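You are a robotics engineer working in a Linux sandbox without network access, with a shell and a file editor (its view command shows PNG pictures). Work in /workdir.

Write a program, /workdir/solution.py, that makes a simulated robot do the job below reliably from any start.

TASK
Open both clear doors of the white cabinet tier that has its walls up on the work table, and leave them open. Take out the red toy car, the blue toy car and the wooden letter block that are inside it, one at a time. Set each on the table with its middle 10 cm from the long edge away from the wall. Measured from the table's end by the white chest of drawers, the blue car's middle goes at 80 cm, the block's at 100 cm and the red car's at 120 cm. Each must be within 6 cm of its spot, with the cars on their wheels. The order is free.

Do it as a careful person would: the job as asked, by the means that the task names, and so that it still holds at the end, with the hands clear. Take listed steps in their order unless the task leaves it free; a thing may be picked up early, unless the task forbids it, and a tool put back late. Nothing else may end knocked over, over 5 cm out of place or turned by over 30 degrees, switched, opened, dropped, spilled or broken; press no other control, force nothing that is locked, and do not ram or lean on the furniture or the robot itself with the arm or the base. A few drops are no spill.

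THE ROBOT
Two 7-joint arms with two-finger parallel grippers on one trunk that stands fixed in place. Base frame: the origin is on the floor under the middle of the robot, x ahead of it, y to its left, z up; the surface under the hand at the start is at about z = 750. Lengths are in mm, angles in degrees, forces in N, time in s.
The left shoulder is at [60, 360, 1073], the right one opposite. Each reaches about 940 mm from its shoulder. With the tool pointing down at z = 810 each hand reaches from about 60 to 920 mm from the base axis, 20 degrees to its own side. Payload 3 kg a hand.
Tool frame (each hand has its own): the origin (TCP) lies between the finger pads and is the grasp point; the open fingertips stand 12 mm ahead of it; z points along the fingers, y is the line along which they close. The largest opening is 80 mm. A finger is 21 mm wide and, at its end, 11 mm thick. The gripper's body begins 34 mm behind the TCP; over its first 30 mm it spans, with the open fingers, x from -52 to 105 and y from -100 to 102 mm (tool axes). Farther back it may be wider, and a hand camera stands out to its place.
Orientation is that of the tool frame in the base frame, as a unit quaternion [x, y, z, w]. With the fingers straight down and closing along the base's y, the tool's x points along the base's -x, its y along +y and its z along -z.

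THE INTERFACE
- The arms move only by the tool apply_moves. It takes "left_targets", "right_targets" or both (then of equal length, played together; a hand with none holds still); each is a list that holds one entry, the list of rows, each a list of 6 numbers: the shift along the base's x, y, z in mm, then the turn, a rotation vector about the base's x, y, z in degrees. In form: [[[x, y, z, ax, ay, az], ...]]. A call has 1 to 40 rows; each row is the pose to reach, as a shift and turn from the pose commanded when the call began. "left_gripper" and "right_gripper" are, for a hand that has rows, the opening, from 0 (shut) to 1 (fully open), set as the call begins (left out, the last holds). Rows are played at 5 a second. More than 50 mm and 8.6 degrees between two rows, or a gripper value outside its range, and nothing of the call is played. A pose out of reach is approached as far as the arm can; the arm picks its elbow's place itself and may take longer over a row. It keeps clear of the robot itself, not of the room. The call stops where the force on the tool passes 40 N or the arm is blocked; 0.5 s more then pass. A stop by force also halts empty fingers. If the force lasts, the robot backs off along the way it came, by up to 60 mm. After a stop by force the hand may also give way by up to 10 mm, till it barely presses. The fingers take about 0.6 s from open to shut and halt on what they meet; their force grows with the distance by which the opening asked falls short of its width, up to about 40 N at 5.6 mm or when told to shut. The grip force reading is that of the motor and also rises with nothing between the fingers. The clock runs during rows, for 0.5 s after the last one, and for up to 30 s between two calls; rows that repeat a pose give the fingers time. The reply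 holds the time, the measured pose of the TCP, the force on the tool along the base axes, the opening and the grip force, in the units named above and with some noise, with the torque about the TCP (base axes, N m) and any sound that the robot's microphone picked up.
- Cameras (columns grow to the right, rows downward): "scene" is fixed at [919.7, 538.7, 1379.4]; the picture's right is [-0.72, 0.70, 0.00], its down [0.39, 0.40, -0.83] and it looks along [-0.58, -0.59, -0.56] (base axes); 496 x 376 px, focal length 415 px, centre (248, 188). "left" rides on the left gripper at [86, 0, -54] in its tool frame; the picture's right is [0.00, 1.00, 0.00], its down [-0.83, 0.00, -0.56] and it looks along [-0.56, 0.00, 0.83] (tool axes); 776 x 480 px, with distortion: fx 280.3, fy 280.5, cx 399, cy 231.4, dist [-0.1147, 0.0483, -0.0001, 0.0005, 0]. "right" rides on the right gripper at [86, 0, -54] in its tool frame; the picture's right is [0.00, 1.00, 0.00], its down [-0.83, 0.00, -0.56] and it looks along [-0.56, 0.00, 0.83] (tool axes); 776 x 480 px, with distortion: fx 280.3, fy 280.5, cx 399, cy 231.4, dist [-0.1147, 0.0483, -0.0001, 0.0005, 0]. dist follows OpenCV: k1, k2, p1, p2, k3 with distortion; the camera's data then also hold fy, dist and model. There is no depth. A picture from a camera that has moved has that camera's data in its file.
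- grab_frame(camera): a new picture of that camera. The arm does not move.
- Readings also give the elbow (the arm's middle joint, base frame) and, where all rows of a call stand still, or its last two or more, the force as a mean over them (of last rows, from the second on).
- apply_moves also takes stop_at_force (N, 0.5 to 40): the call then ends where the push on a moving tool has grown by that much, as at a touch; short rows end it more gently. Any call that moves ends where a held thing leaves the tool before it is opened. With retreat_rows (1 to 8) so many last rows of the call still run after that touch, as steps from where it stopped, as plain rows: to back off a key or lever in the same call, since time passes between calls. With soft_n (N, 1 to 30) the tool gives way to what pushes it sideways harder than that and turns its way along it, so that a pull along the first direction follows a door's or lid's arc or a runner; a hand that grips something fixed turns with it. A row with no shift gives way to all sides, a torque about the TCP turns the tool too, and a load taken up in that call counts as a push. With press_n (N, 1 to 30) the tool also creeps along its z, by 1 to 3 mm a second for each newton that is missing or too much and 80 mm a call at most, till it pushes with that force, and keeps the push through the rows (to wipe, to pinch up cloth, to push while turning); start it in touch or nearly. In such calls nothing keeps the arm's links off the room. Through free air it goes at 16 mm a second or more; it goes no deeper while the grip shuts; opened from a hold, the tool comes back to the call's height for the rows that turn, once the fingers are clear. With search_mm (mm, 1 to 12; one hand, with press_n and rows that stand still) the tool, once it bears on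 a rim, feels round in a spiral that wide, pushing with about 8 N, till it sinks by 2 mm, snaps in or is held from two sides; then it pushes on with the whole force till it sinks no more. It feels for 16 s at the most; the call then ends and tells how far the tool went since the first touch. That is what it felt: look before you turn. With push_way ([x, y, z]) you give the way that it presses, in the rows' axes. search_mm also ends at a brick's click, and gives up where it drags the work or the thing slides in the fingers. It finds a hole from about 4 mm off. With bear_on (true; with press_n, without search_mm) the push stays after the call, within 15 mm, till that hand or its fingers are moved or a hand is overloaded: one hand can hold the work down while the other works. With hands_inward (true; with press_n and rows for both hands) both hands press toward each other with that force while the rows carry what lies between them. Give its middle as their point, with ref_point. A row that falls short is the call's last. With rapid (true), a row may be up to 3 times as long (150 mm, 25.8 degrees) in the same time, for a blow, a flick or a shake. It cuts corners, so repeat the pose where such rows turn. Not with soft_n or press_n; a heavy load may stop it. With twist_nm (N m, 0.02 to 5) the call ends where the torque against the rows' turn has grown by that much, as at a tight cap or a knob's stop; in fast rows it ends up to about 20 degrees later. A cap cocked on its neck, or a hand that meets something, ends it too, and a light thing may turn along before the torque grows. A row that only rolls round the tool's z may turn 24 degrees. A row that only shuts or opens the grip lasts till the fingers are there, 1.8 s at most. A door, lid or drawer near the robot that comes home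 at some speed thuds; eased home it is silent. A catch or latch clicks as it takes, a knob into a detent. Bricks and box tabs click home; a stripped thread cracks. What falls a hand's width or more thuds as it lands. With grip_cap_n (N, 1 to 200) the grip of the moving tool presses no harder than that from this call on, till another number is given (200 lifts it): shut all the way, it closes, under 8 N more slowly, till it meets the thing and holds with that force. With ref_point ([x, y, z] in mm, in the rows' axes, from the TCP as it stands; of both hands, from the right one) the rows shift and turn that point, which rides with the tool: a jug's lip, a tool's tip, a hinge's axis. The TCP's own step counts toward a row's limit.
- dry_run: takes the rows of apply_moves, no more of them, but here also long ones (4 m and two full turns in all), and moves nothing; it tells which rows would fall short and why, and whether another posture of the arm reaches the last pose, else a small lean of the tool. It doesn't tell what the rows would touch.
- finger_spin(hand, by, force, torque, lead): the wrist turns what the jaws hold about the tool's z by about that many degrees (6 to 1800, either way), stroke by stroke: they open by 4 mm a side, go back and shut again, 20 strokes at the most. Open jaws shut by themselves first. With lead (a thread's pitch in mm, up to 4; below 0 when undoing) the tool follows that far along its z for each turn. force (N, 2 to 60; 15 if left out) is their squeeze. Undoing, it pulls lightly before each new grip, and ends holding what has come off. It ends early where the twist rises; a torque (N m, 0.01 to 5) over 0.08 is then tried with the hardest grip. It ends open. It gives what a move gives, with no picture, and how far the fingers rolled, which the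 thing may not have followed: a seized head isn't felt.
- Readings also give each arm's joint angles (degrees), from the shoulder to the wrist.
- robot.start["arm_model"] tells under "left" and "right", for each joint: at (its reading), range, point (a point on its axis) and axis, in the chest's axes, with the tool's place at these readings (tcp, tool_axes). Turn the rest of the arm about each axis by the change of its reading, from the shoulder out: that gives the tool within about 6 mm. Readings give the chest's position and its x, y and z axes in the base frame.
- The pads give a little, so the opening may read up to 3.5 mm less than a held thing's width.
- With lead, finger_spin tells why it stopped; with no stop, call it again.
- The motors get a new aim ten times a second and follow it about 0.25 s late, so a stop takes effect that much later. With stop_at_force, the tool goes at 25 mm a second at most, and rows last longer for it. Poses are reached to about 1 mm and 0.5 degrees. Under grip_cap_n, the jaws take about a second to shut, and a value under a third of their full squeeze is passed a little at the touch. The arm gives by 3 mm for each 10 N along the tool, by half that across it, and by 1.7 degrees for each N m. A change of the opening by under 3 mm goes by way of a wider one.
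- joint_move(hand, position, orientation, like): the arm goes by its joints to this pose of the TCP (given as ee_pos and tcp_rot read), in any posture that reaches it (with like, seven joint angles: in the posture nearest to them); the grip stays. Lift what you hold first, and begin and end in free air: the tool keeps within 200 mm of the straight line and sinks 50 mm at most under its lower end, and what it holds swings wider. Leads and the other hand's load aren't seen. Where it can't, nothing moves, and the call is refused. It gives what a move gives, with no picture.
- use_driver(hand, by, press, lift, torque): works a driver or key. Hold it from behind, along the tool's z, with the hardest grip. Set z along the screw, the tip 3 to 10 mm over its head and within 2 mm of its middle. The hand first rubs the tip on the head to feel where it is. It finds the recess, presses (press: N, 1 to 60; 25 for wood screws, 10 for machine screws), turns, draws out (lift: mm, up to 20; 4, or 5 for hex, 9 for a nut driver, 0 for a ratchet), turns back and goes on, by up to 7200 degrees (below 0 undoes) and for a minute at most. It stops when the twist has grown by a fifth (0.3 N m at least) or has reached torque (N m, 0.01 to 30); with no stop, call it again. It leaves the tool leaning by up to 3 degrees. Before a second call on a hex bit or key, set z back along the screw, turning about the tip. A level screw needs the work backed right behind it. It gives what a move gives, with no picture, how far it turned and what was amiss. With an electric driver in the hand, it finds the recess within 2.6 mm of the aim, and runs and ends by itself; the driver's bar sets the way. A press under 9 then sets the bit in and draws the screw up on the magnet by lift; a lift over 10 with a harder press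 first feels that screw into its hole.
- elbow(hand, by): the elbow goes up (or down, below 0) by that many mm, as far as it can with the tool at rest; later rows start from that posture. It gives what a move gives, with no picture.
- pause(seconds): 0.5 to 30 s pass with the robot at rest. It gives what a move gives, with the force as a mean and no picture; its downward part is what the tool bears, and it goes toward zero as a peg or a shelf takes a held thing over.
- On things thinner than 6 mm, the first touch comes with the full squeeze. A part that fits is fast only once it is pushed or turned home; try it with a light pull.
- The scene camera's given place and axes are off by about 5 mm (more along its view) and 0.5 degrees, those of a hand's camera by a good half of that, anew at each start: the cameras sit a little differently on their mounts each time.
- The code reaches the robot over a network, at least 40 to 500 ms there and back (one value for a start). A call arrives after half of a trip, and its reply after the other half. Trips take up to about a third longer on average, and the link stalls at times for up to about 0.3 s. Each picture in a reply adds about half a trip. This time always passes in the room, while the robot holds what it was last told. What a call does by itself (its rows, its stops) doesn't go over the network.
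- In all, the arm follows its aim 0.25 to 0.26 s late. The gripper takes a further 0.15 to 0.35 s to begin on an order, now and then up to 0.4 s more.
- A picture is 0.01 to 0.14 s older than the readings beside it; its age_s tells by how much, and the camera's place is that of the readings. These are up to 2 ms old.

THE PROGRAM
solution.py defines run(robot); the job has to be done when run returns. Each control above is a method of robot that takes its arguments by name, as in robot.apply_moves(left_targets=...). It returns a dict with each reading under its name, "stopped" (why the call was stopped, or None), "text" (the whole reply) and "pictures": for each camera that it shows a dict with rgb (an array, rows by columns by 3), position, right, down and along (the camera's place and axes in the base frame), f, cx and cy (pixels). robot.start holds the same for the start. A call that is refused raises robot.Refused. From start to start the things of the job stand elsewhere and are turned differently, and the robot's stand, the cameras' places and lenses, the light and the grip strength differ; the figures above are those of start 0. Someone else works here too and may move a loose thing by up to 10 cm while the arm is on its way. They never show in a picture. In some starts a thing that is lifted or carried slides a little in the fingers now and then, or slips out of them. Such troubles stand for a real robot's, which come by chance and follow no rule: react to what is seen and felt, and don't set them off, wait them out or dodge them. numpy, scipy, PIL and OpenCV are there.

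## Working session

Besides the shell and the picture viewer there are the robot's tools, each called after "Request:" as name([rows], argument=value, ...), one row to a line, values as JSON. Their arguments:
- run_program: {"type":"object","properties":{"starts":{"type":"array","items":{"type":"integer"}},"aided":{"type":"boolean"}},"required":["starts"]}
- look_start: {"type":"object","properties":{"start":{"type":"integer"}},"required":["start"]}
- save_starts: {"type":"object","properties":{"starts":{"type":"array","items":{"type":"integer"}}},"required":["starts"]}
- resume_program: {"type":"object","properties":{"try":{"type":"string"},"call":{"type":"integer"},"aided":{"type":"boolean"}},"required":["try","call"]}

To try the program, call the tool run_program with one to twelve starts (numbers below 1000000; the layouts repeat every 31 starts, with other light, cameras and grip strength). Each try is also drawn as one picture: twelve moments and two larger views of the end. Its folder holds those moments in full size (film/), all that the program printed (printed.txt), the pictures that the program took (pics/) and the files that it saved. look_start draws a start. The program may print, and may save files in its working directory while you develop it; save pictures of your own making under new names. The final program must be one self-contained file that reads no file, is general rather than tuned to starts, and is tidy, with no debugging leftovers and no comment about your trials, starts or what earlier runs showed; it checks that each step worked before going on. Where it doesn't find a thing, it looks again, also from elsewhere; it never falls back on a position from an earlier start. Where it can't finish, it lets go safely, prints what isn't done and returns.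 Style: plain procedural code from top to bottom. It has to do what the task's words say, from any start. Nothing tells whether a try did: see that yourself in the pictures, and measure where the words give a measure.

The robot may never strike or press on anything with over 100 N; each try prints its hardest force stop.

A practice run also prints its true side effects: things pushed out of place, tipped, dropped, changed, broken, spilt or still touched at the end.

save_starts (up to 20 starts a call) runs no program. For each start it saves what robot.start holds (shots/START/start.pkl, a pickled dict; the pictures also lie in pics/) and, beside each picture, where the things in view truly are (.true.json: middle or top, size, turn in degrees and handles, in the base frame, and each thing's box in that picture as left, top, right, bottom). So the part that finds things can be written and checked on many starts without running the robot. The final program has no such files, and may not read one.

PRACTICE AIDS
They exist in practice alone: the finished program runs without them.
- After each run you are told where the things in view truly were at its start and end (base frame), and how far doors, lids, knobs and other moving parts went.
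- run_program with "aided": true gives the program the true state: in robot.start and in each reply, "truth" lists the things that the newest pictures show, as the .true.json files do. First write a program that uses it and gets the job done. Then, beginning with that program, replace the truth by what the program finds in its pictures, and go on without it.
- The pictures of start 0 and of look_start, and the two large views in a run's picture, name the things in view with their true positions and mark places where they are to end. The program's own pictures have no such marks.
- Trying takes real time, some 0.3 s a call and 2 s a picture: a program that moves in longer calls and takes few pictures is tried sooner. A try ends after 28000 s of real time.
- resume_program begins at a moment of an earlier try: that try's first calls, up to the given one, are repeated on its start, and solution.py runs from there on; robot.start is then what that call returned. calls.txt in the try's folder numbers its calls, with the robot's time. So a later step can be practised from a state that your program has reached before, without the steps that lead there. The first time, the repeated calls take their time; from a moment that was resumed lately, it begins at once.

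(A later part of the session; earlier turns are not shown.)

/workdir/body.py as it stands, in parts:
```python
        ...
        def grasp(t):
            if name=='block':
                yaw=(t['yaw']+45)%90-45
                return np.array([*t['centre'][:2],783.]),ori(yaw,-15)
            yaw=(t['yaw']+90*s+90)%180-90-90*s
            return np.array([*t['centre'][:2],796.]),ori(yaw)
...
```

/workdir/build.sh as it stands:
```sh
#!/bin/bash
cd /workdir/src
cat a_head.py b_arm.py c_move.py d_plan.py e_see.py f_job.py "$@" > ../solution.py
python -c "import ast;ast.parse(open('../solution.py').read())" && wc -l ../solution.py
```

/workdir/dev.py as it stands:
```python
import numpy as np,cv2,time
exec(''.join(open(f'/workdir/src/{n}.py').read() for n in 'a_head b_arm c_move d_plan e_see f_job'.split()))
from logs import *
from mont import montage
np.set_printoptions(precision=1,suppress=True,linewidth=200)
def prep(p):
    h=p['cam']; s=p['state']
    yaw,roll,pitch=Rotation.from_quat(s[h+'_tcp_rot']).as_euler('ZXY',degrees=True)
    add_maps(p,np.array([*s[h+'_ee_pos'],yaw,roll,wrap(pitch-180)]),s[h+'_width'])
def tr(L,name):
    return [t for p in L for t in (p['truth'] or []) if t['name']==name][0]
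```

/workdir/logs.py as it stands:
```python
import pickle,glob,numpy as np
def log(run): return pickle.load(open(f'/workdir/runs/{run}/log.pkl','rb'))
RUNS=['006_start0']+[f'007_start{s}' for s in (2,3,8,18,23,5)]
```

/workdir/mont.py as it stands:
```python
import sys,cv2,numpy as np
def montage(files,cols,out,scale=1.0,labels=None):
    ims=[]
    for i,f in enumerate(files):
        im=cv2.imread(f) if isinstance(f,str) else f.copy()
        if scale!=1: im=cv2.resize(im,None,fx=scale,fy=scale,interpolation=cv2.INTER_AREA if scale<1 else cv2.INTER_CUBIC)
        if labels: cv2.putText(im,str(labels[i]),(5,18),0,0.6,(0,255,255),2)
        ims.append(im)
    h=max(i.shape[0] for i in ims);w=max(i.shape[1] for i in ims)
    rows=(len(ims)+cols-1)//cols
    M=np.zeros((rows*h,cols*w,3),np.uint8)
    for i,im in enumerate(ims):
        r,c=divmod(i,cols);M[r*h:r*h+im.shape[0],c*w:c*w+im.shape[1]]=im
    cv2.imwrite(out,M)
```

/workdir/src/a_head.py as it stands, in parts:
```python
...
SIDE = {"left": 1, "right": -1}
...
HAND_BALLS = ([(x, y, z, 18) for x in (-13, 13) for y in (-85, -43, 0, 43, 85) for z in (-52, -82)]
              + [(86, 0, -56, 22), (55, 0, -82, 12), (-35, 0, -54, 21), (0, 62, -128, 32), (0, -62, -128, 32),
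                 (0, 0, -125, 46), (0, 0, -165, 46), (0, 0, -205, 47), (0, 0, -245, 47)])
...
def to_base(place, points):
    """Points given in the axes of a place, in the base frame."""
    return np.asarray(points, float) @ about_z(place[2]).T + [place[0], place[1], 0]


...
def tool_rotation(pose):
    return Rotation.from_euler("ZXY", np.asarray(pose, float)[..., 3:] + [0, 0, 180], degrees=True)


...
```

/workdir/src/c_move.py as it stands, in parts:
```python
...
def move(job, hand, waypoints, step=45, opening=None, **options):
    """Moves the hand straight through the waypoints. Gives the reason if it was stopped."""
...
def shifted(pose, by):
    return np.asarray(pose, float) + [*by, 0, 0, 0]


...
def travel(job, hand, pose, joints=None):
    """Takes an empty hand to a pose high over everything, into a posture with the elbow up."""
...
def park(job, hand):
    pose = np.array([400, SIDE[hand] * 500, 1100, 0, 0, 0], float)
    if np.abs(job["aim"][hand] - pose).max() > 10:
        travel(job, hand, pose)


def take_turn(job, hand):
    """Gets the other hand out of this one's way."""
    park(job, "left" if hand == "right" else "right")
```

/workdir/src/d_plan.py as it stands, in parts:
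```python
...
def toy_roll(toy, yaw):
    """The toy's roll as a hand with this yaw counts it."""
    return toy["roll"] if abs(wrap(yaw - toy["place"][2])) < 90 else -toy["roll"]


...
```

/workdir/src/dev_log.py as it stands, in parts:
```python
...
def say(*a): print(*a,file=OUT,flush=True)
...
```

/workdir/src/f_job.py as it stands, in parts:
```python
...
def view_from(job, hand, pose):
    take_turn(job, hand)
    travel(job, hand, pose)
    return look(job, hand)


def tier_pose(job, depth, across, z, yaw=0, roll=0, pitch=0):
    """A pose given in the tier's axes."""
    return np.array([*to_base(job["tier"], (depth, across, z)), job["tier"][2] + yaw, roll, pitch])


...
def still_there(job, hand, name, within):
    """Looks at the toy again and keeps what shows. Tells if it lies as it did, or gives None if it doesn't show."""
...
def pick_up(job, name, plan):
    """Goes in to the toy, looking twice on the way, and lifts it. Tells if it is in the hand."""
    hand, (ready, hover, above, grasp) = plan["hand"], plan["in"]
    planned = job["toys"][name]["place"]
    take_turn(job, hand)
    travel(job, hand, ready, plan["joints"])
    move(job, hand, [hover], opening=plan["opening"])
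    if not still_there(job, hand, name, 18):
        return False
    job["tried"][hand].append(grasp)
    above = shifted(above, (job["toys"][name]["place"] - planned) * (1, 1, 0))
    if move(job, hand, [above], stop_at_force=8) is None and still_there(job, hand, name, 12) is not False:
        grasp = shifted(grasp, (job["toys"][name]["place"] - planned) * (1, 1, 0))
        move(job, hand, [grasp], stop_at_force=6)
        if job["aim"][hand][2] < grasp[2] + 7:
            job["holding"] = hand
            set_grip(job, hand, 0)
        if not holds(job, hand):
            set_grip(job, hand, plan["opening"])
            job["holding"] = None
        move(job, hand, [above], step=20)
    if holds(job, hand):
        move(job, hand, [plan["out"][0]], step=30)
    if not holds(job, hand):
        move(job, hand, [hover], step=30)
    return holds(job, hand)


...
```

View /workdir/runs/013_start28/film.png

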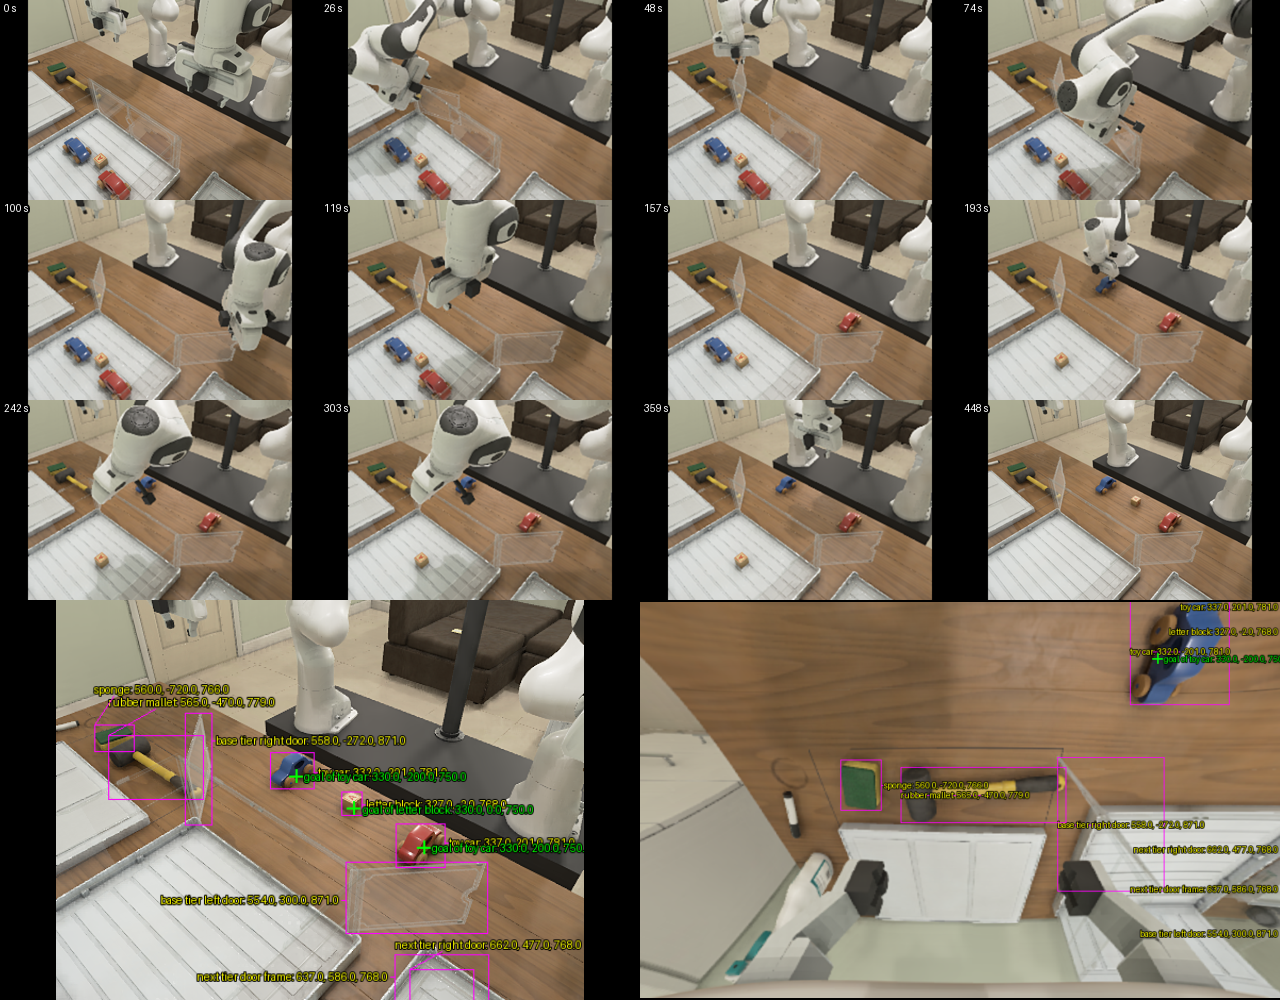

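```bash
cd /workdir; cat > ev.sh <<'E'
#!/bin/bash
for d in "$@"; do echo == $d; grep "plan_fetch\|stopped in\|reach\|leant\|heard\|REFUSED" $d/dev.txt | grep -v "F .* w .*force on the tool changed by as much" | sed 's/array//g; s/  */ /g' | cut -c1-${W:-200}; done
E
chmod +x ev.sh; ./ev.sh runs/013_*
```

```text
== runs/013_start18
 > plan_fetch ('red car', 'right', ([763.7, 21.9, 797.4, -89.5, 0. , 10. ]), 22, ([ 64., 27., -42., 89., 29., 68., 105.]), ([280.3, 157.4, 784.4, -45.1, 0. , 10. ]), 'pred', ([ 42., 72., -30., 51., 43
 > plan_fetch ('blue car', 'right', ([ 764.9, -195.3, 797.4, 90.8, 0. , 10. ]), 19, ([ 64., 17., -50., 103., 3., 69., -76.]), ([417.9, 14.2, 784.4, 89.9, 0. , 10. ]), 'pred', ([ 40., 60., -35., 78., 2
 > plan_fetch ('blue car', 'left', ([417.2, 14.6, 784.4, -90.3, 0. , 10. ]), 64, ([ 48., -3., -1., 121., -7., 70., -40.]), ([ 279.7, -242.6, 784.4, -90.1, 0. , 10. ]), 'pred', ([ 48., 26., -2., 131., 
96 231.8 a l [ 281 -253 1029] F [0 0 0] w 79.8 J [ 36 34 46 86 -26 81 -5] left hand out of reach, approached as far as the arm can: row 5 (row 5: the arm would meet the other arm; short by 8.0 mm and 
 > plan_fetch ('block', 'right', ([736.7, -88.3, 789.4, 1.9, 10. , 10. ]), 47, ([ 56., 24., -43., 91., 29., 80., 4.]), ([280. , -42.6, 776.4, -0.1, 0. , 10. ]), 'pred', ([ 39., 63., -32., 68., 45., 68
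97 239.0 a l [ 281 -253 1028] F [ 0 -1 -1] w 79.8 J [ 36 34 46 86 -26 81 -5] left hand out of reach, approached as far as the arm can: row 1 (row 1: the arm would meet the other arm; short by 23.0 mm 
== runs/013_start23
 > plan_fetch ('red car', 'left', ([813.9, 120.7, 797.4, 90.3, 0. , 10. ]), 34, ([ 53., 25., -42., 91., 28., 69., 94.]), ([329. , 199.4, 784.4, 0. , 0. , 10. ]), 'pred', ([ 31., 70., -30., 53., 43., 6
 > plan_fetch ('blue car', 'right', ([814.6, -96.2, 797.4, -89. , 0. , 10. ]), 29, ([ 54., 27., -42., 89., 29., 70., 95.]), ([ 329.2, -200.6, 784.4, 0. , 0. , 10. ]), 'pred', ([ 31., 73., -30., 48., 4
 > plan_fetch ('block', 'left', ([787.1, 11.9, 786.4, 86.3, 2.9, 29.1]), 16, ([28., 25., -8., 86., 30., 67., 96.]), ([329.1, -0.6, 773.4, 0. , 0. , 29.1]), 'pred', ([22., 72., -3., 49., 37., 59., 88.]
== runs/013_start28
 > plan_fetch ('red car', 'left', ([805.3, 127.5, 797.4, 89.9, 0. , 10. ]), 38, ([ 55., 22., -43., 95., 27., 68., 94.]), ([333.7, 201.2, 784.4, -0. , 0. , 10. ]), 'pred', ([ 33., 67., -30., 59., 44., 
 > plan_fetch ('blue car', 'right', ([805.8, -96. , 797.4, -89.1, 0. , 10. ]), 34, ([ 57., 25., -43., 92., 28., 69., 96.]), ([ 333.5, -198.8, 784.4, -0. , 0. , 10. ]), 'pred', ([ 33., 70., -30., 54., 
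 > plan_fetch ('block', 'left', ([776.8, 15.4, 792.7, -90. , -10. , -30. ]), 27, ([-20., 33., 51., 89., 7., 64., -66.]), ([ 333.6, 1.2, 779.7, -180. , 0. , -30. ]), 'pred', ([ 2., 77., 38., 50., -6., 
 > plan_fetch ('block', 'left', ([778. , 15.4, 792.7, -88.1, -10. , -30. ]), 26, ([-21., 33., 51., 90., 7., 62., -64.]), ([ 333.6, 1.2, 779.7, -180. , 0. , -30. ]), 'pred', ([ 1., 76., 38., 51., -6., 
 > plan_fetch ('block', 'left', ([776.8, 15.8, 792.7, -88.8, -10. , -30. ]), 27, ([-21., 33., 51., 90., 7., 63., -65.]), ([ 333.6, 1.2, 779.7, -180. , 0. , -30. ]), 'pred', ([ 1., 76., 38., 51., -6., 
 > plan_fetch ('block', 'left', ([777.5, 15.7, 792.7, -89.2, -10. , -30. ]), 27, ([-20., 33., 51., 90., 7., 63., -65.]), ([ 333.6, 1.2, 779.7, -180. , 0. , -30. ]), 'pred', ([ 2., 77., 38., 50., -6., 
 > plan_fetch ('block', 'left', ([778. , 15.7, 792.7, -88.1, -10. , -30. ]), 26, ([-21., 33., 51., 91., 7., 62., -64.]), ([ 333.6, 1.2, 779.7, -180. , 0. , -30. ]), 'pred', ([ 1., 76., 38., 51., -6., 
 > plan_fetch ('block', 'left', ([777.2, 16. , 792.7, -89.2, -10. , -30. ]), 27, ([-20., 33., 51., 90., 7., 63., -65.]), ([ 333.6, 1.2, 779.7, -180. , 0. , -30. ]), 'pred', ([ 1., 76., 38., 50., -6., 
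 > plan_fetch ('block', 'left', ([777.7, 15.9, 792.7, -90. , -10. , -30. ]), 28, ([-20., 33., 51., 89., 7., 64., -66.]), ([ 333.6, 1.2, 779.7, -180. , 0. , -30. ]), 'pred', ([ 2., 77., 38., 49., -6., 
 > plan_fetch ('block', 'left', ([777.7, 15.3, 792.7, -88.1, -10. , -30. ]), 26, ([-21., 33., 51., 91., 7., 62., -64.]), ([ 333.6, 1.2, 779.7, -180. , 0. , -30. ]), 'pred', ([ 1., 76., 38., 51., -6., 
 > plan_fetch ('block', 'left', ([777.7, 15.9, 792.7, -90. , -10. , -30. ]), 28, ([-20., 33., 51., 89., 7., 64., -66.]), ([ 333.6, 1.2, 779.7, -180. , 0. , -30. ]), 'pred', ([ 2., 77., 38., 49., -6., 
 > plan_fetch ('block', 'left', ([777.7, 15.9, 792.7, -90. , -10. , -30. ]), 28, ([-20., 33., 51., 89., 7., 64., -66.]), ([ 333.6, 1.2, 779.7, -180. , 0. , -30. ]), 'pred', ([ 2., 77., 38., 49., -6., 
 > plan_fetch ('block', 'left', ([777.7, 15.9, 792.7, -90. , -10. , -30. ]), 28, ([-20., 33., 51., 89., 7., 64., -66.]), ([ 333.6, 1.2, 779.7, -180. , 0. , -30. ]), 'pred', ([ 2., 77., 38., 49., -6., 
== runs/013_start5
21 52.3 a r [ 455 -385 946] F [0 0 0] w 4.3 J [ 26 -16 -32 155 -13 40 -39] stopped in row 1 (right hand): the held thing left the tool; the commanded pose is now the measured one
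 > plan_fetch ('red car', 'right', ([753.7, 60.8, 801.1, -90.1, 0. , 20. ]), 32, ([ 64., 25., -39., 93., 38., 62., 102.]), ([279.2, 215. , 788.1, -44.8, 0. , 20. ]), 'pred', ([ 42., 70., -27., 53., 52
 > plan_fetch ('blue car', 'right', ([ 756.2, -156.7, 797.4, -88.3, 0. , 10. ]), 31, ([ 16., 8., 1., 109., 11., 61., 100.]), ([407.5, -46.7, 784.4, 0.2, 0. , 10. ]), 'pred', ([14., 51., 1., 83., 13., 
 > plan_fetch ('blue car', 'left', ([409.3, -49.3, 783. , 0.3, 0. , 0. ]), 108, ([ -4., -3., 53., 120., 3., 62., 48.]), ([ 280.3, -185. , 783. , -89.8, 0. , 0. ]), 'pred', ([ 14., 35., 33., 126., -39.
 > plan_fetch ('block', 'right', ([727.5, -49.2, 789.4, 0. , 10. , 10. ]), 39, ([23., 19., 1., 91., 13., 75., 19.]), ([279.7, 15. , 776.4, 90.2, 0. , 10. ]), 'pred', ([21., 59., 1., 69., 14., 59., 13.
```

```bash
cd /workdir; awk '/plan_fetch/{c++} c==3||c==4||c>=12' runs/013_start28/dev.txt | sed 's/array//g; s/  */ /g' | cut -c1-200 | head -80; echo; sed -n '/^9[0-9] /p' runs/013_start18/dev.txt | cut -c1-260; grep -A3 "^9[78] " runs/013_start18/dev.txt | cut -c1-200 | tail -8; cat t7.py
```

```text
 > plan_fetch ('block', 'left', ([776.8, 15.4, 792.7, -90. , -10. , -30. ]), 27, ([-20., 33., 51., 89., 7., 64., -66.]), ([ 333.6, 1.2, 779.7, -180. , 0. , -30. ]), 'pred', ([ 2., 77., 38., 50., -6., 
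82 201.9 j r [ 400 -500 1100] F [0 0 0] w 79.7 J [-22 -34 0 147 0 67 -23]
83 204.7 j l [ 675 49 1075] F [0 0 0] w 79.8 J [-19 33 49 89 8 64 -66]
84 206.4 a l [ 784 48 1027] F [ 0 0 -1] w 68.2 J [ -2 59 40 47 -2 79 -66]
85 PIC 12 [('toy', 337, 201, 781, 180.0, 0), ('toy', 332, -201, 781, 0.0, 0), ('let', 781, 16, 781, -90.0, 0)] [[630.0, 15.0]] [134.0, 135.4]
 > see_block (([785.5, 22.9, -47.2]), 763.0, 0.45) 1.0s
86 209.3 a l [ 700 47 1074] F [0 1 0] w 68.2 J [-15 37 46 82 6 67 -66]
87 210.6 a l [ 700 47 1074] F [0 0 1] w 80.0 J [-15 37 46 81 6 67 -66]
88 213.8 j l [ 554 20 1075] F [0 0 0] w 80.0 J [ 31 9 4 107 -1 64 35]
89 PIC 13 [('toy', 337, 201, 781, 180.0, 0), ('toy', 332, -201, 781, 0.0, 0), ('let', 781, 16, 781, -90.0, 0)] [[630.0, 15.0]] [134.0, 135.4]
 > see_tier [624.3 20.4 -0.4] 0.4s
90 216.7 j l [ 724 50 1074] F [ 0 -1 1] w 80.0 J [24 36 1 66 -1 78 25]
91 PIC 14 [('toy', 337, 201, 781, 180.0, 0), ('toy', 332, -201, 781, 0.0, 0), ('let', 781, 16, 781, -90.0, 0)] [[630.0, 15.0]] [134.0, 135.4]
 > see_car None 0.0s
 > see_car None 0.0s
 > see_block (([778. , 15.4, 1.9]), 763.0, 0.83) 0.6s
 > plan_fetch ('block', 'left', ([778. , 15.4, 792.7, -88.1, -10. , -30. ]), 26, ([-21., 33., 51., 90., 7., 62., -64.]), ([ 333.6, 1.2, 779.7, -180. , 0. , -30. ]), 'pred', ([ 1., 76., 38., 51., -6., 
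92 223.7 j l [ 674 49 1075] F [0 0 0] w 80.0 J [-20 32 50 90 8 62 -65]
93 225.0 a l [ 785 50 1024] F [-1 0 0] w 68.0 J [ -3 58 40 50 -2 76 -65]
94 PIC 15 [('toy', 337, 201, 781, 180.0, 0), ('toy', 332, -201, 781, 0.0, 0), ('let', 781, 16, 781, -90.0, 0)] [[630.0, 15.0]] [134.0, 135.4]
 > see_block (([785.5, 25.4, -41.2]), 763.0, 0.47) 1.1s
95 227.9 a l [ 701 48 1074] F [0 0 0] w 68.0 J [-16 37 47 83 6 65 -64]
96 229.3 a l [ 701 49 1074] F [0 0 0] w 80.1 J [-16 37 47 83 6 65 -64]
97 232.5 j l [ 554 21 1075] F [1 0 0] w 80.1 J [ 35 9 0 107 0 64 34]
98 PIC 16 [('toy', 337, 201, 781, 180.0, 0), ('toy', 332, -201, 781, 0.0, 0), ('let', 781, 16, 781, -90.0, 0)] [[630.0, 15.0]] [134.0, 135.4]
 > see_tier [623. 20.4 -0.3] 0.3s
99 235.3 j l [ 724 50 1075] F [1 0 0] w 80.1 J [25 36 0 66 0 78 24]
100 PIC 17 [('toy', 337, 201, 781, 180.0, 0), ('toy', 332, -201, 781, 0.0, 0), ('let', 781, 16, 781, -90.0, 0)] [[630.0, 15.0]] [134.0, 135.4]
 > see_car None 0.0s
 > see_car None 0.0s
 > see_block (([776.8, 15.8, 1.2]), 763.0, 0.84) 0.5s
 > plan_fetch ('block', 'left', ([777.7, 15.9, 792.7, -90. , -10. , -30. ]), 28, ([-20., 33., 51., 89., 7., 64., -66.]), ([ 333.6, 1.2, 779.7, -180. , 0. , -30. ]), 'pred', ([ 2., 77., 38., 49., -6., 
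170 382.7 j l [ 674 47 1075] F [0 0 0] w 80.0 J [-19 33 49 89 8 64 -66]
171 384.1 a l [ 786 48 1024] F [0 0 1] w 68.2 J [ -1 60 40 46 -2 79 -66]
172 PIC 42 [('toy', 337, 201, 781, 180.0, 0), ('toy', 332, -201, 781, 0.0, 0), ('let', 781, 16, 781, -90.0, 0)] [[630.0, 15.0]] [134.0, 135.4]
 > see_block (([785.2, 23.4, -45. ]), 763.0, 0.47) 0.8s
173 386.6 a l [ 702 48 1074] F [-1 0 0] w 68.2 J [-15 38 46 81 5 67 -66]
174 388.0 a l [ 703 48 1074] F [1 0 0] w 79.8 J [-15 38 46 81 5 67 -66]
175 391.2 j l [ 554 13 1075] F [0 0 0] w 79.8 J [ 32 9 3 106 -1 64 36]
176 PIC 43 [('toy', 337, 201, 781, 180.0, 0), ('toy', 332, -201, 781, 0.0, 0), ('let', 781, 16, 781, -90.0, 0)] [[630.0, 15.0]] [134.0, 135.4]
 > see_tier [624. 19.7 -0.3] 0.2s
177 393.9 j l [ 725 49 1074] F [-1 0 0] w 79.8 J [25 36 0 65 0 78 25]
178 PIC 44 [('toy', 337, 201, 781, 180.0, 0), ('toy', 332, -201, 781, 0.0, 0), ('let', 781, 16, 781, -90.0, 0)] [[630.0, 15.0]] [134.0, 135.4]
 > see_car None 0.0s
 > see_car None 0.0s
 > see_block (([777.7, 15.9, 0. ]), 763.0, 0.82) 0.4s
 > plan_fetch ('block', 'left', ([777.7, 15.9, 792.7, -90. , -10. , -30. ]), 28, ([-20., 33., 51., 89., 7., 64., -66.]), ([ 333.6, 1.2, 779.7, -180. , 0. , -30. ]), 'pred', ([ 2., 77., 38., 49., -6., 
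179 399.6 j l [ 674 49 1075] F [0 0 0] w 79.8 J [-19 33 49 89 8 64 -66]
180 401.0 a l [ 781 48 1022] F [0 0 1] w 68.2 J [ -3 58 40 50 -2 77 -66]
181 PIC 45 [('toy', 337, 201, 781, 180.0, 0), ('toy', 332, -201, 781, 0.0, 0), ('let', 781, 16, 781, -90.0, 0)] [[630.0, 15.0]] [134.0, 135.4]
 > see_block (([785.2, 24.7, -18.8]), 763.0, 0.61) 0.8s
182 409.8 a l [795 58 851] F [0 0 0] w 68.2 J [ -2 71 37 51 -3 65 -73]
183 PIC 46 [('toy', 337, 201, 781, 180.0, 0), ('toy', 332, -201, 781, 0.0, 0), ('let', 781, 16, 781, -90.0, 0)] [[630.0, 15.0]] [134.0, 135.4]
 > see_block (([784.4, 22.2, 1.2]), 763.0, 1.0) 0.5s
184 414.0 a l [787 24 797] F [0 0 1] w 68.2 J [ 3 78 36 44 -4 63 -73]
185 415.8 a l [787 24 798] F [ 1 -1 3] w 36.6 J [ 3 78 36 45 -4 62 -73]
186 417.3 a l [797 57 847] F [ 0 0 -1] w 35.9 J [ 0 72 36 48 -3 66 -73]
187 419.3 a l [ 785 47 1022] F [0 0 0] w 35.9 J [ -1 59 38 47 -1 78 -66]
188 424.0 a l [336 0 814] F [ 0 0 -1] w 35.9 J [ -14 41 57 131 -18 50 -122]
189 426.4 a l [335 -1 786] F [1 0 0] w 35.5 J [ -11 44 53 130 -21 48 -122] stopped in row 9 (left hand): the force on the tool changed by as much as was asked; the commanded pose now lies on the row's
190 427.9 a l [335 -1 786] F [0 0 0] w 79.5 J [ -11 44 53 130 -21 48 -122]
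191 429.6 a l [366 1 842] F [0 0 0] w 79.5 J [ -16 40 59 127 -16 56 -124]
192 PIC 47 [('toy', 337, 201, 781, 180.0, 0), ('toy', 332, -201, 781, 0.0, 0), ('let', 327, -2, 768, -180.0, 0)] [[630.0, 15.0]] [134.0, 135.4]
 > see_block (([331.5, -5.3, 3.8]), 750.0, 0.72) 0.3s
193 432.3 a l [ 367 1 1075] F [ 0 -1 0] w 79.5 J [ -44 23 93 117 0 83 -127]
194 437.1 j l [ 555 20 1075] F [ 1 -1 0] w 79.5 J [ 33 9 1 106 0 65 35]
195 PIC 48 [('toy', 337, 201, 781, 180.0, 0), ('toy', 332, -201, 781, 0.0, 0), ('let', 327, -2, 768, -180.0, 0)] [[630.0, 15.0]] [134.0, 135.4]
 > see_tier [624. 20.3 -0.5] 0.2s
196 439.7 j l [ 724 49 1075] F [ 0 -1 0] w 79.5 J [26 36 -1 65 1 79 25]
197 PIC 49 [('toy', 337, 201, 781, 180.0, 0), ('toy', 332, -201, 781, 0.0, 0), ('let', 327, -2, 768, -180.0, 0)] [[630.0, 15.0]] [134.0, 135.4]
 > see_car None 0.0s
 > see_car None 0.0s
 > see_block (([707.8, 285.3, -48.6]), 750.0, 0.07) 0.3s
198 443.1 j l [ 384 31 1075] F [-1 0 0] w 79.5 J [ 41 -12 3 130 6 67 40]
199 PIC 50 [('toy', 337, 201, 781, 180.0, 0), ('toy', 332, -201, 781, 0.0, 0), ('let', 327, -2, 768, -180.0, 0)] [[630.0, 15.0]] [134.0, 135.4]
 > see_car ('red car', ([330.5, 204.7, 180.5]), 0, 0.97) 0.4s
 > see_car ('blue car', ([ 325.7, -201.5, -0.3]), 0, 0.9) 0.3s
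 > see_block (([321.5, -1. , -3.8]), 750.0, 0.8) 1.1s
200 448.0 j l [ 400 500 1100] F [ 0 -1 1] w 79.5 J [-22 -34 0 147 0 67 -23]

90 219.9 a l [416   2 848] F [ 0  0 -1] w 37.7 J [ 37  18   9 131 -16  40 -32]
91 222.9 a l [ 280 -242  819] F [0 0 0] w 37.7 J [ 53  42  20  96 -21  55  -7]
92 225.6 a l [ 279 -243  784] F [0 0 0] w 37.7 J [ 54  46  19  95 -22  52  -6] stopped in row 11 (left hand): the force on the tool changed by as much as was asked; the commanded pose now lies on the row's lin
93 227.0 a l [ 279 -243  784] F [0 0 0] w 79.8 J [ 54  46  19  95 -22  52  -6]
94 229.1 a l [ 280 -254  848] F [-1  0  0] w 79.8 J [ 41  46  37  92 -33  63   0]
95 PIC 14 [('toy', 280, 157, 781, -45.0, 0), ('toy', 279, -238, 781, -90.0, 0), ('let', 733, -89, 781, -90.0, 0)] [[582.0, -89.0]] [134.0, 134.4]
96 231.8 a l [ 281 -253 1029] F [0 0 0] w 79.8 J [ 36  34  46  86 -26  81  -5] left hand out of reach, approached as far as the arm can: row 5 (row 5: the arm would meet the other arm; short by 8.0 mm and 0.0 
97 239.0 a l [ 281 -253 1028] F [ 0 -1 -1] w 79.8 J [ 36  34  46  86 -26  81  -5] left hand out of reach, approached as far as the arm can: row 1 (row 1: the arm would meet the other arm; short by 23.0 mm and 0.0
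98 241.9 j l [ 400  500 1100] F [ 0  0 -1] w 79.8 J [-22 -34   0 147   0  67 -22]
99 244.9 j r [ 638  -99 1075] F [0 0 0] w 79.8 J [ 54  24 -40  91  28  80   5]
97 239.0 a l [ 281 -253 1028] F [ 0 -1 -1] w 79.8 J [ 36  34  46  86 -26  81  -5] left hand out of reach, approached as far as the arm can: row 1 (row 1: the arm would meet the other arm; short by 23.
98 241.9 j l [ 400  500 1100] F [ 0  0 -1] w 79.8 J [-22 -34   0 147   0  67 -22]
99 244.9 j r [ 638  -99 1075] F [0 0 0] w 79.8 J [ 54  24 -40  91  28  80   5]
100 246.1 a r [ 747  -98 1026] F [0 0 1] w 67.9 J [ 36  48 -33  57  36  90   4]
101 PIC 15 [('toy', 280, 157, 781, -45.0, 0), ('toy', 279, -238, 781, -90.0, 0), ('let', 733, -89, 781, -90.0, 0)] [[582.0, -89.0]] [134.0, 134.4]
from dev import *
import sys
cases=[('007_start18',2),('007_start2',2),('007_start3',5),('008_start18',13),('008_start0',2),('008_start0',15),('008_start0',25),('008_start18',21),('008_start18',22),('008_start2',26),('008_start2',27),('008_start2',18),('008_start0',28),('008_start2',30)]
if len(sys.argv)>1: cases=[(a.split(':')[0],int(a.split(':')[1])) for a in sys.argv[1:]]
tiles=[];C={}
for r,i in cases:
    if r not in C: C[r]=log(r)
    p=C[r][i]; prep(p); b=[t for t in p['truth'] if t['name']=='letter block'][0]
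    pts=to_base((*b['centre'][:2],b['yaw']),[(x,y,b['centre'][2]+z) for z in (18,-18) for x,y in((-18,-18),(18,-18),(18,18),(-18,18))])
    px=project(p,pts); c=px.mean(0); h=int(max(np.ptp(px,axis=0).max()*0.9,20))
    M=np.array([[75/h,0,75-(c[0])*75/h],[0,75/h,75-c[1]*75/h]])
    row=[cv2.warpAffine(p['rgb'],M,(150,150),flags=cv2.INTER_CUBIC)]
    for k,(lo,hi) in (('wood',(0,1)),('pale',(-0.5,1.5))):
        row.append(np.repeat(cv2.warpAffine((np.nan_to_num(ramp(p[k],lo,hi))*255).astype(np.uint8),M,(150,150))[...,None],3,2))
    q=(px@M[:,:2].T+M[:,2]).astype(np.int32)
    for im in row[1:]: cv2.polylines(im,[q[:4]],True,(255,0,0),1)
    im=np.hstack(row); cv2.putText(im,f'{r}:{i}',(2,12),0,.4,(255,255,0),1); tiles.append(im)
while len(tiles)%3: tiles.append(tiles[0]*0)
cv2.imwrite('view/a.png',np.vstack([np.hstack(tiles[i:i+3]) for i in range(0,len(tiles),3)])[...,::-1])
```

```bash
cd /workdir; python t7.py 013_start28:12 013_start28:15 013_start28:45 013_start28:14 013_start28:46 012_start0:20 && python - <<'E'
from dev import *
L=log('013_start28')
cv2.imwrite('view/b.png',L[12]['rgb'][...,::-1])
E
```

```text
(no output)
```

View /workdir/view/a.png

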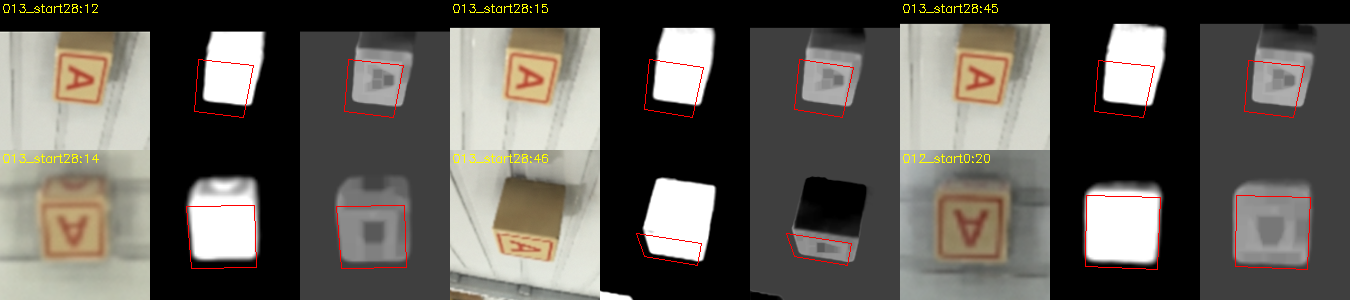

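View /workdir/view/b.png

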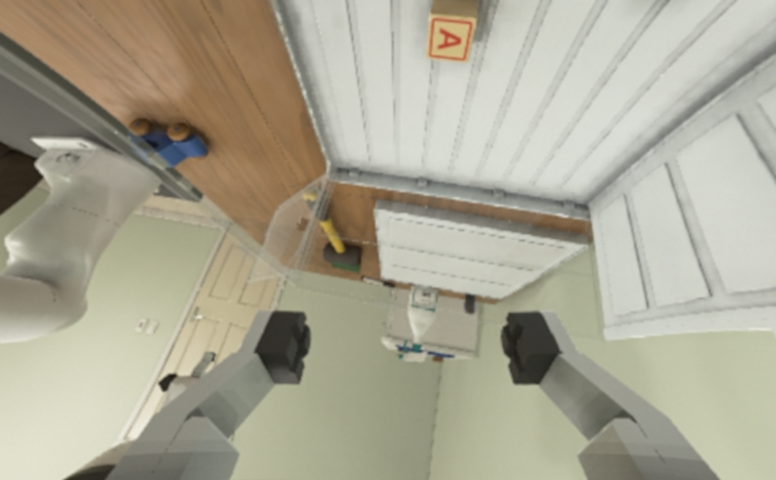

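```bash
cd /workdir; python - <<'E'
def sub(f,a,b):
    s=open(f).read(); assert s.count(a)==1,(f,a,s.count(a)); open(f,'w').write(s.replace(a,b))
f='src/f_job.py'
sub(f,'''    take_turn(job, hand)
    travel(job, hand, ready, plan["joints"])
    move(job, hand, [hover], opening=plan["opening"])
    if not still_there(job, hand, name, 18):
        return False
    job["tried"][hand].append(grasp)
    above = shifted(above, (job["toys"][name]["place"] - planned) * (1, 1, 0))
    if move(job, hand, [above], stop_at_force=8) is None and still_there(job, hand, name, 12) is not False:
''','''    job["tried"][hand].append(grasp)
    take_turn(job, hand)
    travel(job, hand, ready, plan["joints"])
    move(job, hand, [hover], opening=plan["opening"])
    from_afar = still_there(job, hand, name, 20)
    if from_afar is False:
        return False
    above = shifted(above, (job["toys"][name]["place"] - planned) * (1, 1, 0))
    from_near = not move(job, hand, [above], stop_at_force=8) and still_there(job, hand, name, 12 if from_afar else 20)
    if from_near or from_afar and from_near is None:
''')
sub('src/c_move.py','[400, SIDE[hand] * 500, 1100, 0, 0, 0]','[320, SIDE[hand] * 660, 1100, 0, 0, 0]')
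E
cat > src/dev_tip.py <<'E'

_rp=release_poses; _sd=set_down
TODO={'red car':2,'blue car':1}
def release_poses(job,name,grasp):
    if not TODO.get(name): yield from _rp(job,name,grasp); return
    toy=job['toys'][name]; roll=toy_roll(toy,grasp[3]); balls=np.array(HAND_BALLS,float)
    for across in (-100,0,100):
        for r in ([62,-62] if roll==0 else [66*np.sign(roll)]):
            for yaw in np.arange(-180,181,45):
                rel=np.array([*to_base(job['tier'],(-190,across,750)),yaw,r,grasp[5]])
                rel[2]+=max(40,7-np.min(tool_rotation(rel).apply(balls[:,:3])[:,2]-balls[:,3]))
                yield rel,0.02*abs(yaw-grasp[3])
def set_down(job,name,plan):
    r=_sd(job,name,plan)
    if TODO.get(name) and name not in job['toys'] or r and TODO.get(name):
        TODO[name]-=1; say('*** TIPPED',name); return False
    return r
E
./build.sh dev_log.py dev_tip.py
```

```text
929 ../solution.py
```

Request:
run_program(starts=[18,28], aided=true)

```text
start 18: the program ran to its end; ended at 373 s after 170 calls; force stops 0; side effects: none; picture: runs/014_start18/film.png
truly, at the start (base frame, mm): base tier left door middle [584.0, 20.0, 871.0], turned to 0.0 degrees (shut 0.0, open 150.0); base tier right door middle [584.0, -198.0, 871.0], turned to 0.0 degrees (shut 0.0, open 150.0); toy car middle [765.0, 21.0, 794.0], turned -90.0 degrees; work table front strip top [305.0, -50.0, 750.0], turned -90.0 degrees; toy car middle [765.0, -199.0, 794.0], turned -90.0 degrees; letter block middle [735.0, -89.0, 781.0], turned -90.0 degrees; base tier left side panel middle [785.0, 146.0, 872.0], turned to 90.0 degrees (shut 0.0, open 90.0); base tier front snap bead middle [586.0, -89.0, 967.0], slid to 0.0 (shut 0.0, open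 4.0); base tier right snap bead middle [785.0, -322.0, 967.0], slid to 0.0 (shut 0.0, open 4.0); next tier right side panel middle [710.0, 339.0, 779.0], turned to -0.0 degrees (shut 0.0, open 90.0); base tier door frame middle [584.0, -89.0, 846.0], turned to 90.0 degrees (shut 0.0, open 90.0); next tier right door middle [612.0, 372.0, 768.0], turned to -0.0 degrees (shut 0.0, open 150.0); base tier right side panel middle [785.0, -324.0, 872.0], turned to 90.0 degrees (shut 0.0, open 90.0); next tier door frame middle [587.0, 481.0, 768.0], turned to -0.0 degrees (shut 0.0, open 90.0); base tier middle [785.0, -89.0, 769.0], turned -90.0 degrees; rubber mallet middle [515.0, -520.0, 779.0], turned -86.0 degrees
truly, at the end (base frame, mm): base tier left door middle [509.0, 196.0, 871.0], turned to 134.0 degrees (shut 0.0, open 150.0); base tier right door middle [511.0, -376.0, 871.0], turned to 135.7 degrees (shut 0.0, open 150.0); toy car middle [282.0, 155.0, 781.0], turned 90.0 degrees; work table front strip top [305.0, -50.0, 750.0], turned -90.0 degrees; toy car middle [280.0, -236.0, 781.0], turned -90.0 degrees; letter block middle [735.0, -89.0, 781.0], turned -90.0 degrees; base tier front snap bead middle [586.0, -89.0, 967.0], slid to 0.0 (shut 0.0, open 4.0); base tier door frame middle [584.0, -89.0, 846.0], turned to 90.0 degrees (shut 0.0, open 90.0); rubber mallet middle [515.0, -520.0, 779.0], turned -86.0 degrees; sponge middle [510.0, -770.0, 766.0]
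truly, parts that move: base tier left door turns from 0 (shut) to 150 (open) degrees: 0 at the start, 0 to 134 on the way, 134 at the end; base tier right door turns from 0 (shut) to 150 (open) degrees: 0 at the start, 0 to 135.7 on the way, 135.7 at the end; base tier left side panel turns from 0 (shut) to 90 (open) degrees: 90 at the start, 90 to 90 on the way, 90 at the end; base tier front snap bead slides from 0 (shut) to 4 (open) mm: 0 at the start, 0 to 0 on the way, 0 at the end; base tier right snap bead slides from 0 (shut) to 4 (open) mm: 0 at the start, 0 to 0 on the way, 0 at the end; next tier right side panel turns from 0 (shut) to 90 (open) degrees: -0 at the start, -0 to -0 on the way, -0 at the end; base tier door frame turns from 0 (shut) to 90 (open) degrees: 90 at the start, 89.9 to 90 on the way, 90 at the end; next tier right door turns from 0 (shut) to 150 (open) degrees: -0 at the start, -0 to -0 on the way, -0 at the end
Stopped: the left hand can't rise
Stopped: the left hand can't rise
Not done: the block isn't on its spot

start 28: the program ran to its end; ended at 412 s after 168 calls; force stops 0; side effects: none; picture: runs/014_start28/film.png
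truly, at the start (base frame, mm): base tier left door middle [634.0, 125.0, 871.0], turned to 0.0 degrees (shut 0.0, open 150.0); base tier right door middle [634.0, -93.0, 871.0], turned to 0.0 degrees (shut 0.0, open 150.0); toy car middle [815.0, 126.0, 794.0], turned -90.0 degrees; work table front strip top [355.0, 0.0, 750.0], turned -90.0 degrees; toy car middle [815.0, -94.0, 794.0], turned -90.0 degrees; letter block middle [785.0, 16.0, 781.0], turned -90.0 degrees; base tier front snap bead middle [636.0, 16.0, 967.0], slid to 0.0 (shut 0.0, open 4.0); base tier left side panel middle [835.0, 251.0, 872.0], turned to 90.0 degrees (shut 0.0, open 90.0); base tier door frame middle [634.0, 16.0, 846.0], turned to 90.0 degrees (shut 0.0, open 90.0); next tier right door middle [662.0, 477.0, 768.0], turned to -0.0 degrees (shut 0.0, open 150.0); next tier right side panel middle [760.0, 444.0, 779.0], turned to -0.0 degrees (shut 0.0, open 90.0); base tier right side panel middle [835.0, -219.0, 872.0], turned to 90.0 degrees (shut 0.0, open 90.0); rubber mallet middle [565.0, -470.0, 779.0], turned -86.0 degrees
truly, at the end (base frame, mm): base tier left door middle [558.0, 302.0, 871.0], turned to 134.9 degrees (shut 0.0, open 150.0); base tier right door middle [562.0, -274.0, 871.0], turned to 136.9 degrees (shut 0.0, open 150.0); toy car middle [332.0, 201.0, 781.0], turned -90.0 degrees; work table front strip top [355.0, 0.0, 750.0], turned -90.0 degrees; toy car middle [332.0, -203.0, 781.0], turned -90.0 degrees; letter block middle [334.0, 1.0, 768.0], turned 180.0 degrees; sponge middle [560.0, -720.0, 766.0]; rubber mallet middle [565.0, -470.0, 779.0], turned -86.0 degrees
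truly, parts that move: base tier left door turns from 0 (shut) to 150 (open) degrees: 0 at the start, 0 to 134.9 on the way, 134.9 at the end; base tier right door turns from 0 (shut) to 150 (open) degrees: 0 at the start, 0 to 136.9 on the way, 136.9 at the end; base tier front snap bead slides from 0 (shut) to 4 (open) mm: 0 at the start, 0 to 0 on the way, 0 at the end; base tier left side panel turns from 0 (shut) to 90 (open) degrees: 90 at the start, 90 to 90 on the way, 90 at the end; base tier door frame turns from 0 (shut) to 90 (open) degrees: 90 at the start, 89.6 to 90 on the way, 90 at the end; next tier right door turns from 0 (shut) to 150 (open) degrees: -0 at the start, -0 to -0 on the way, -0 at the end; next tier right side panel turns from 0 (shut) to 90 (open) degrees: -0 at the start, -0 to -0 on the way, -0 at the end; base tier right side panel turns from 0 (shut) to 90 (open) degrees: 90 at the start, 90 to 90 on the way, 90 at the end
Done: both doors are open and the three toys are on their spots.
```

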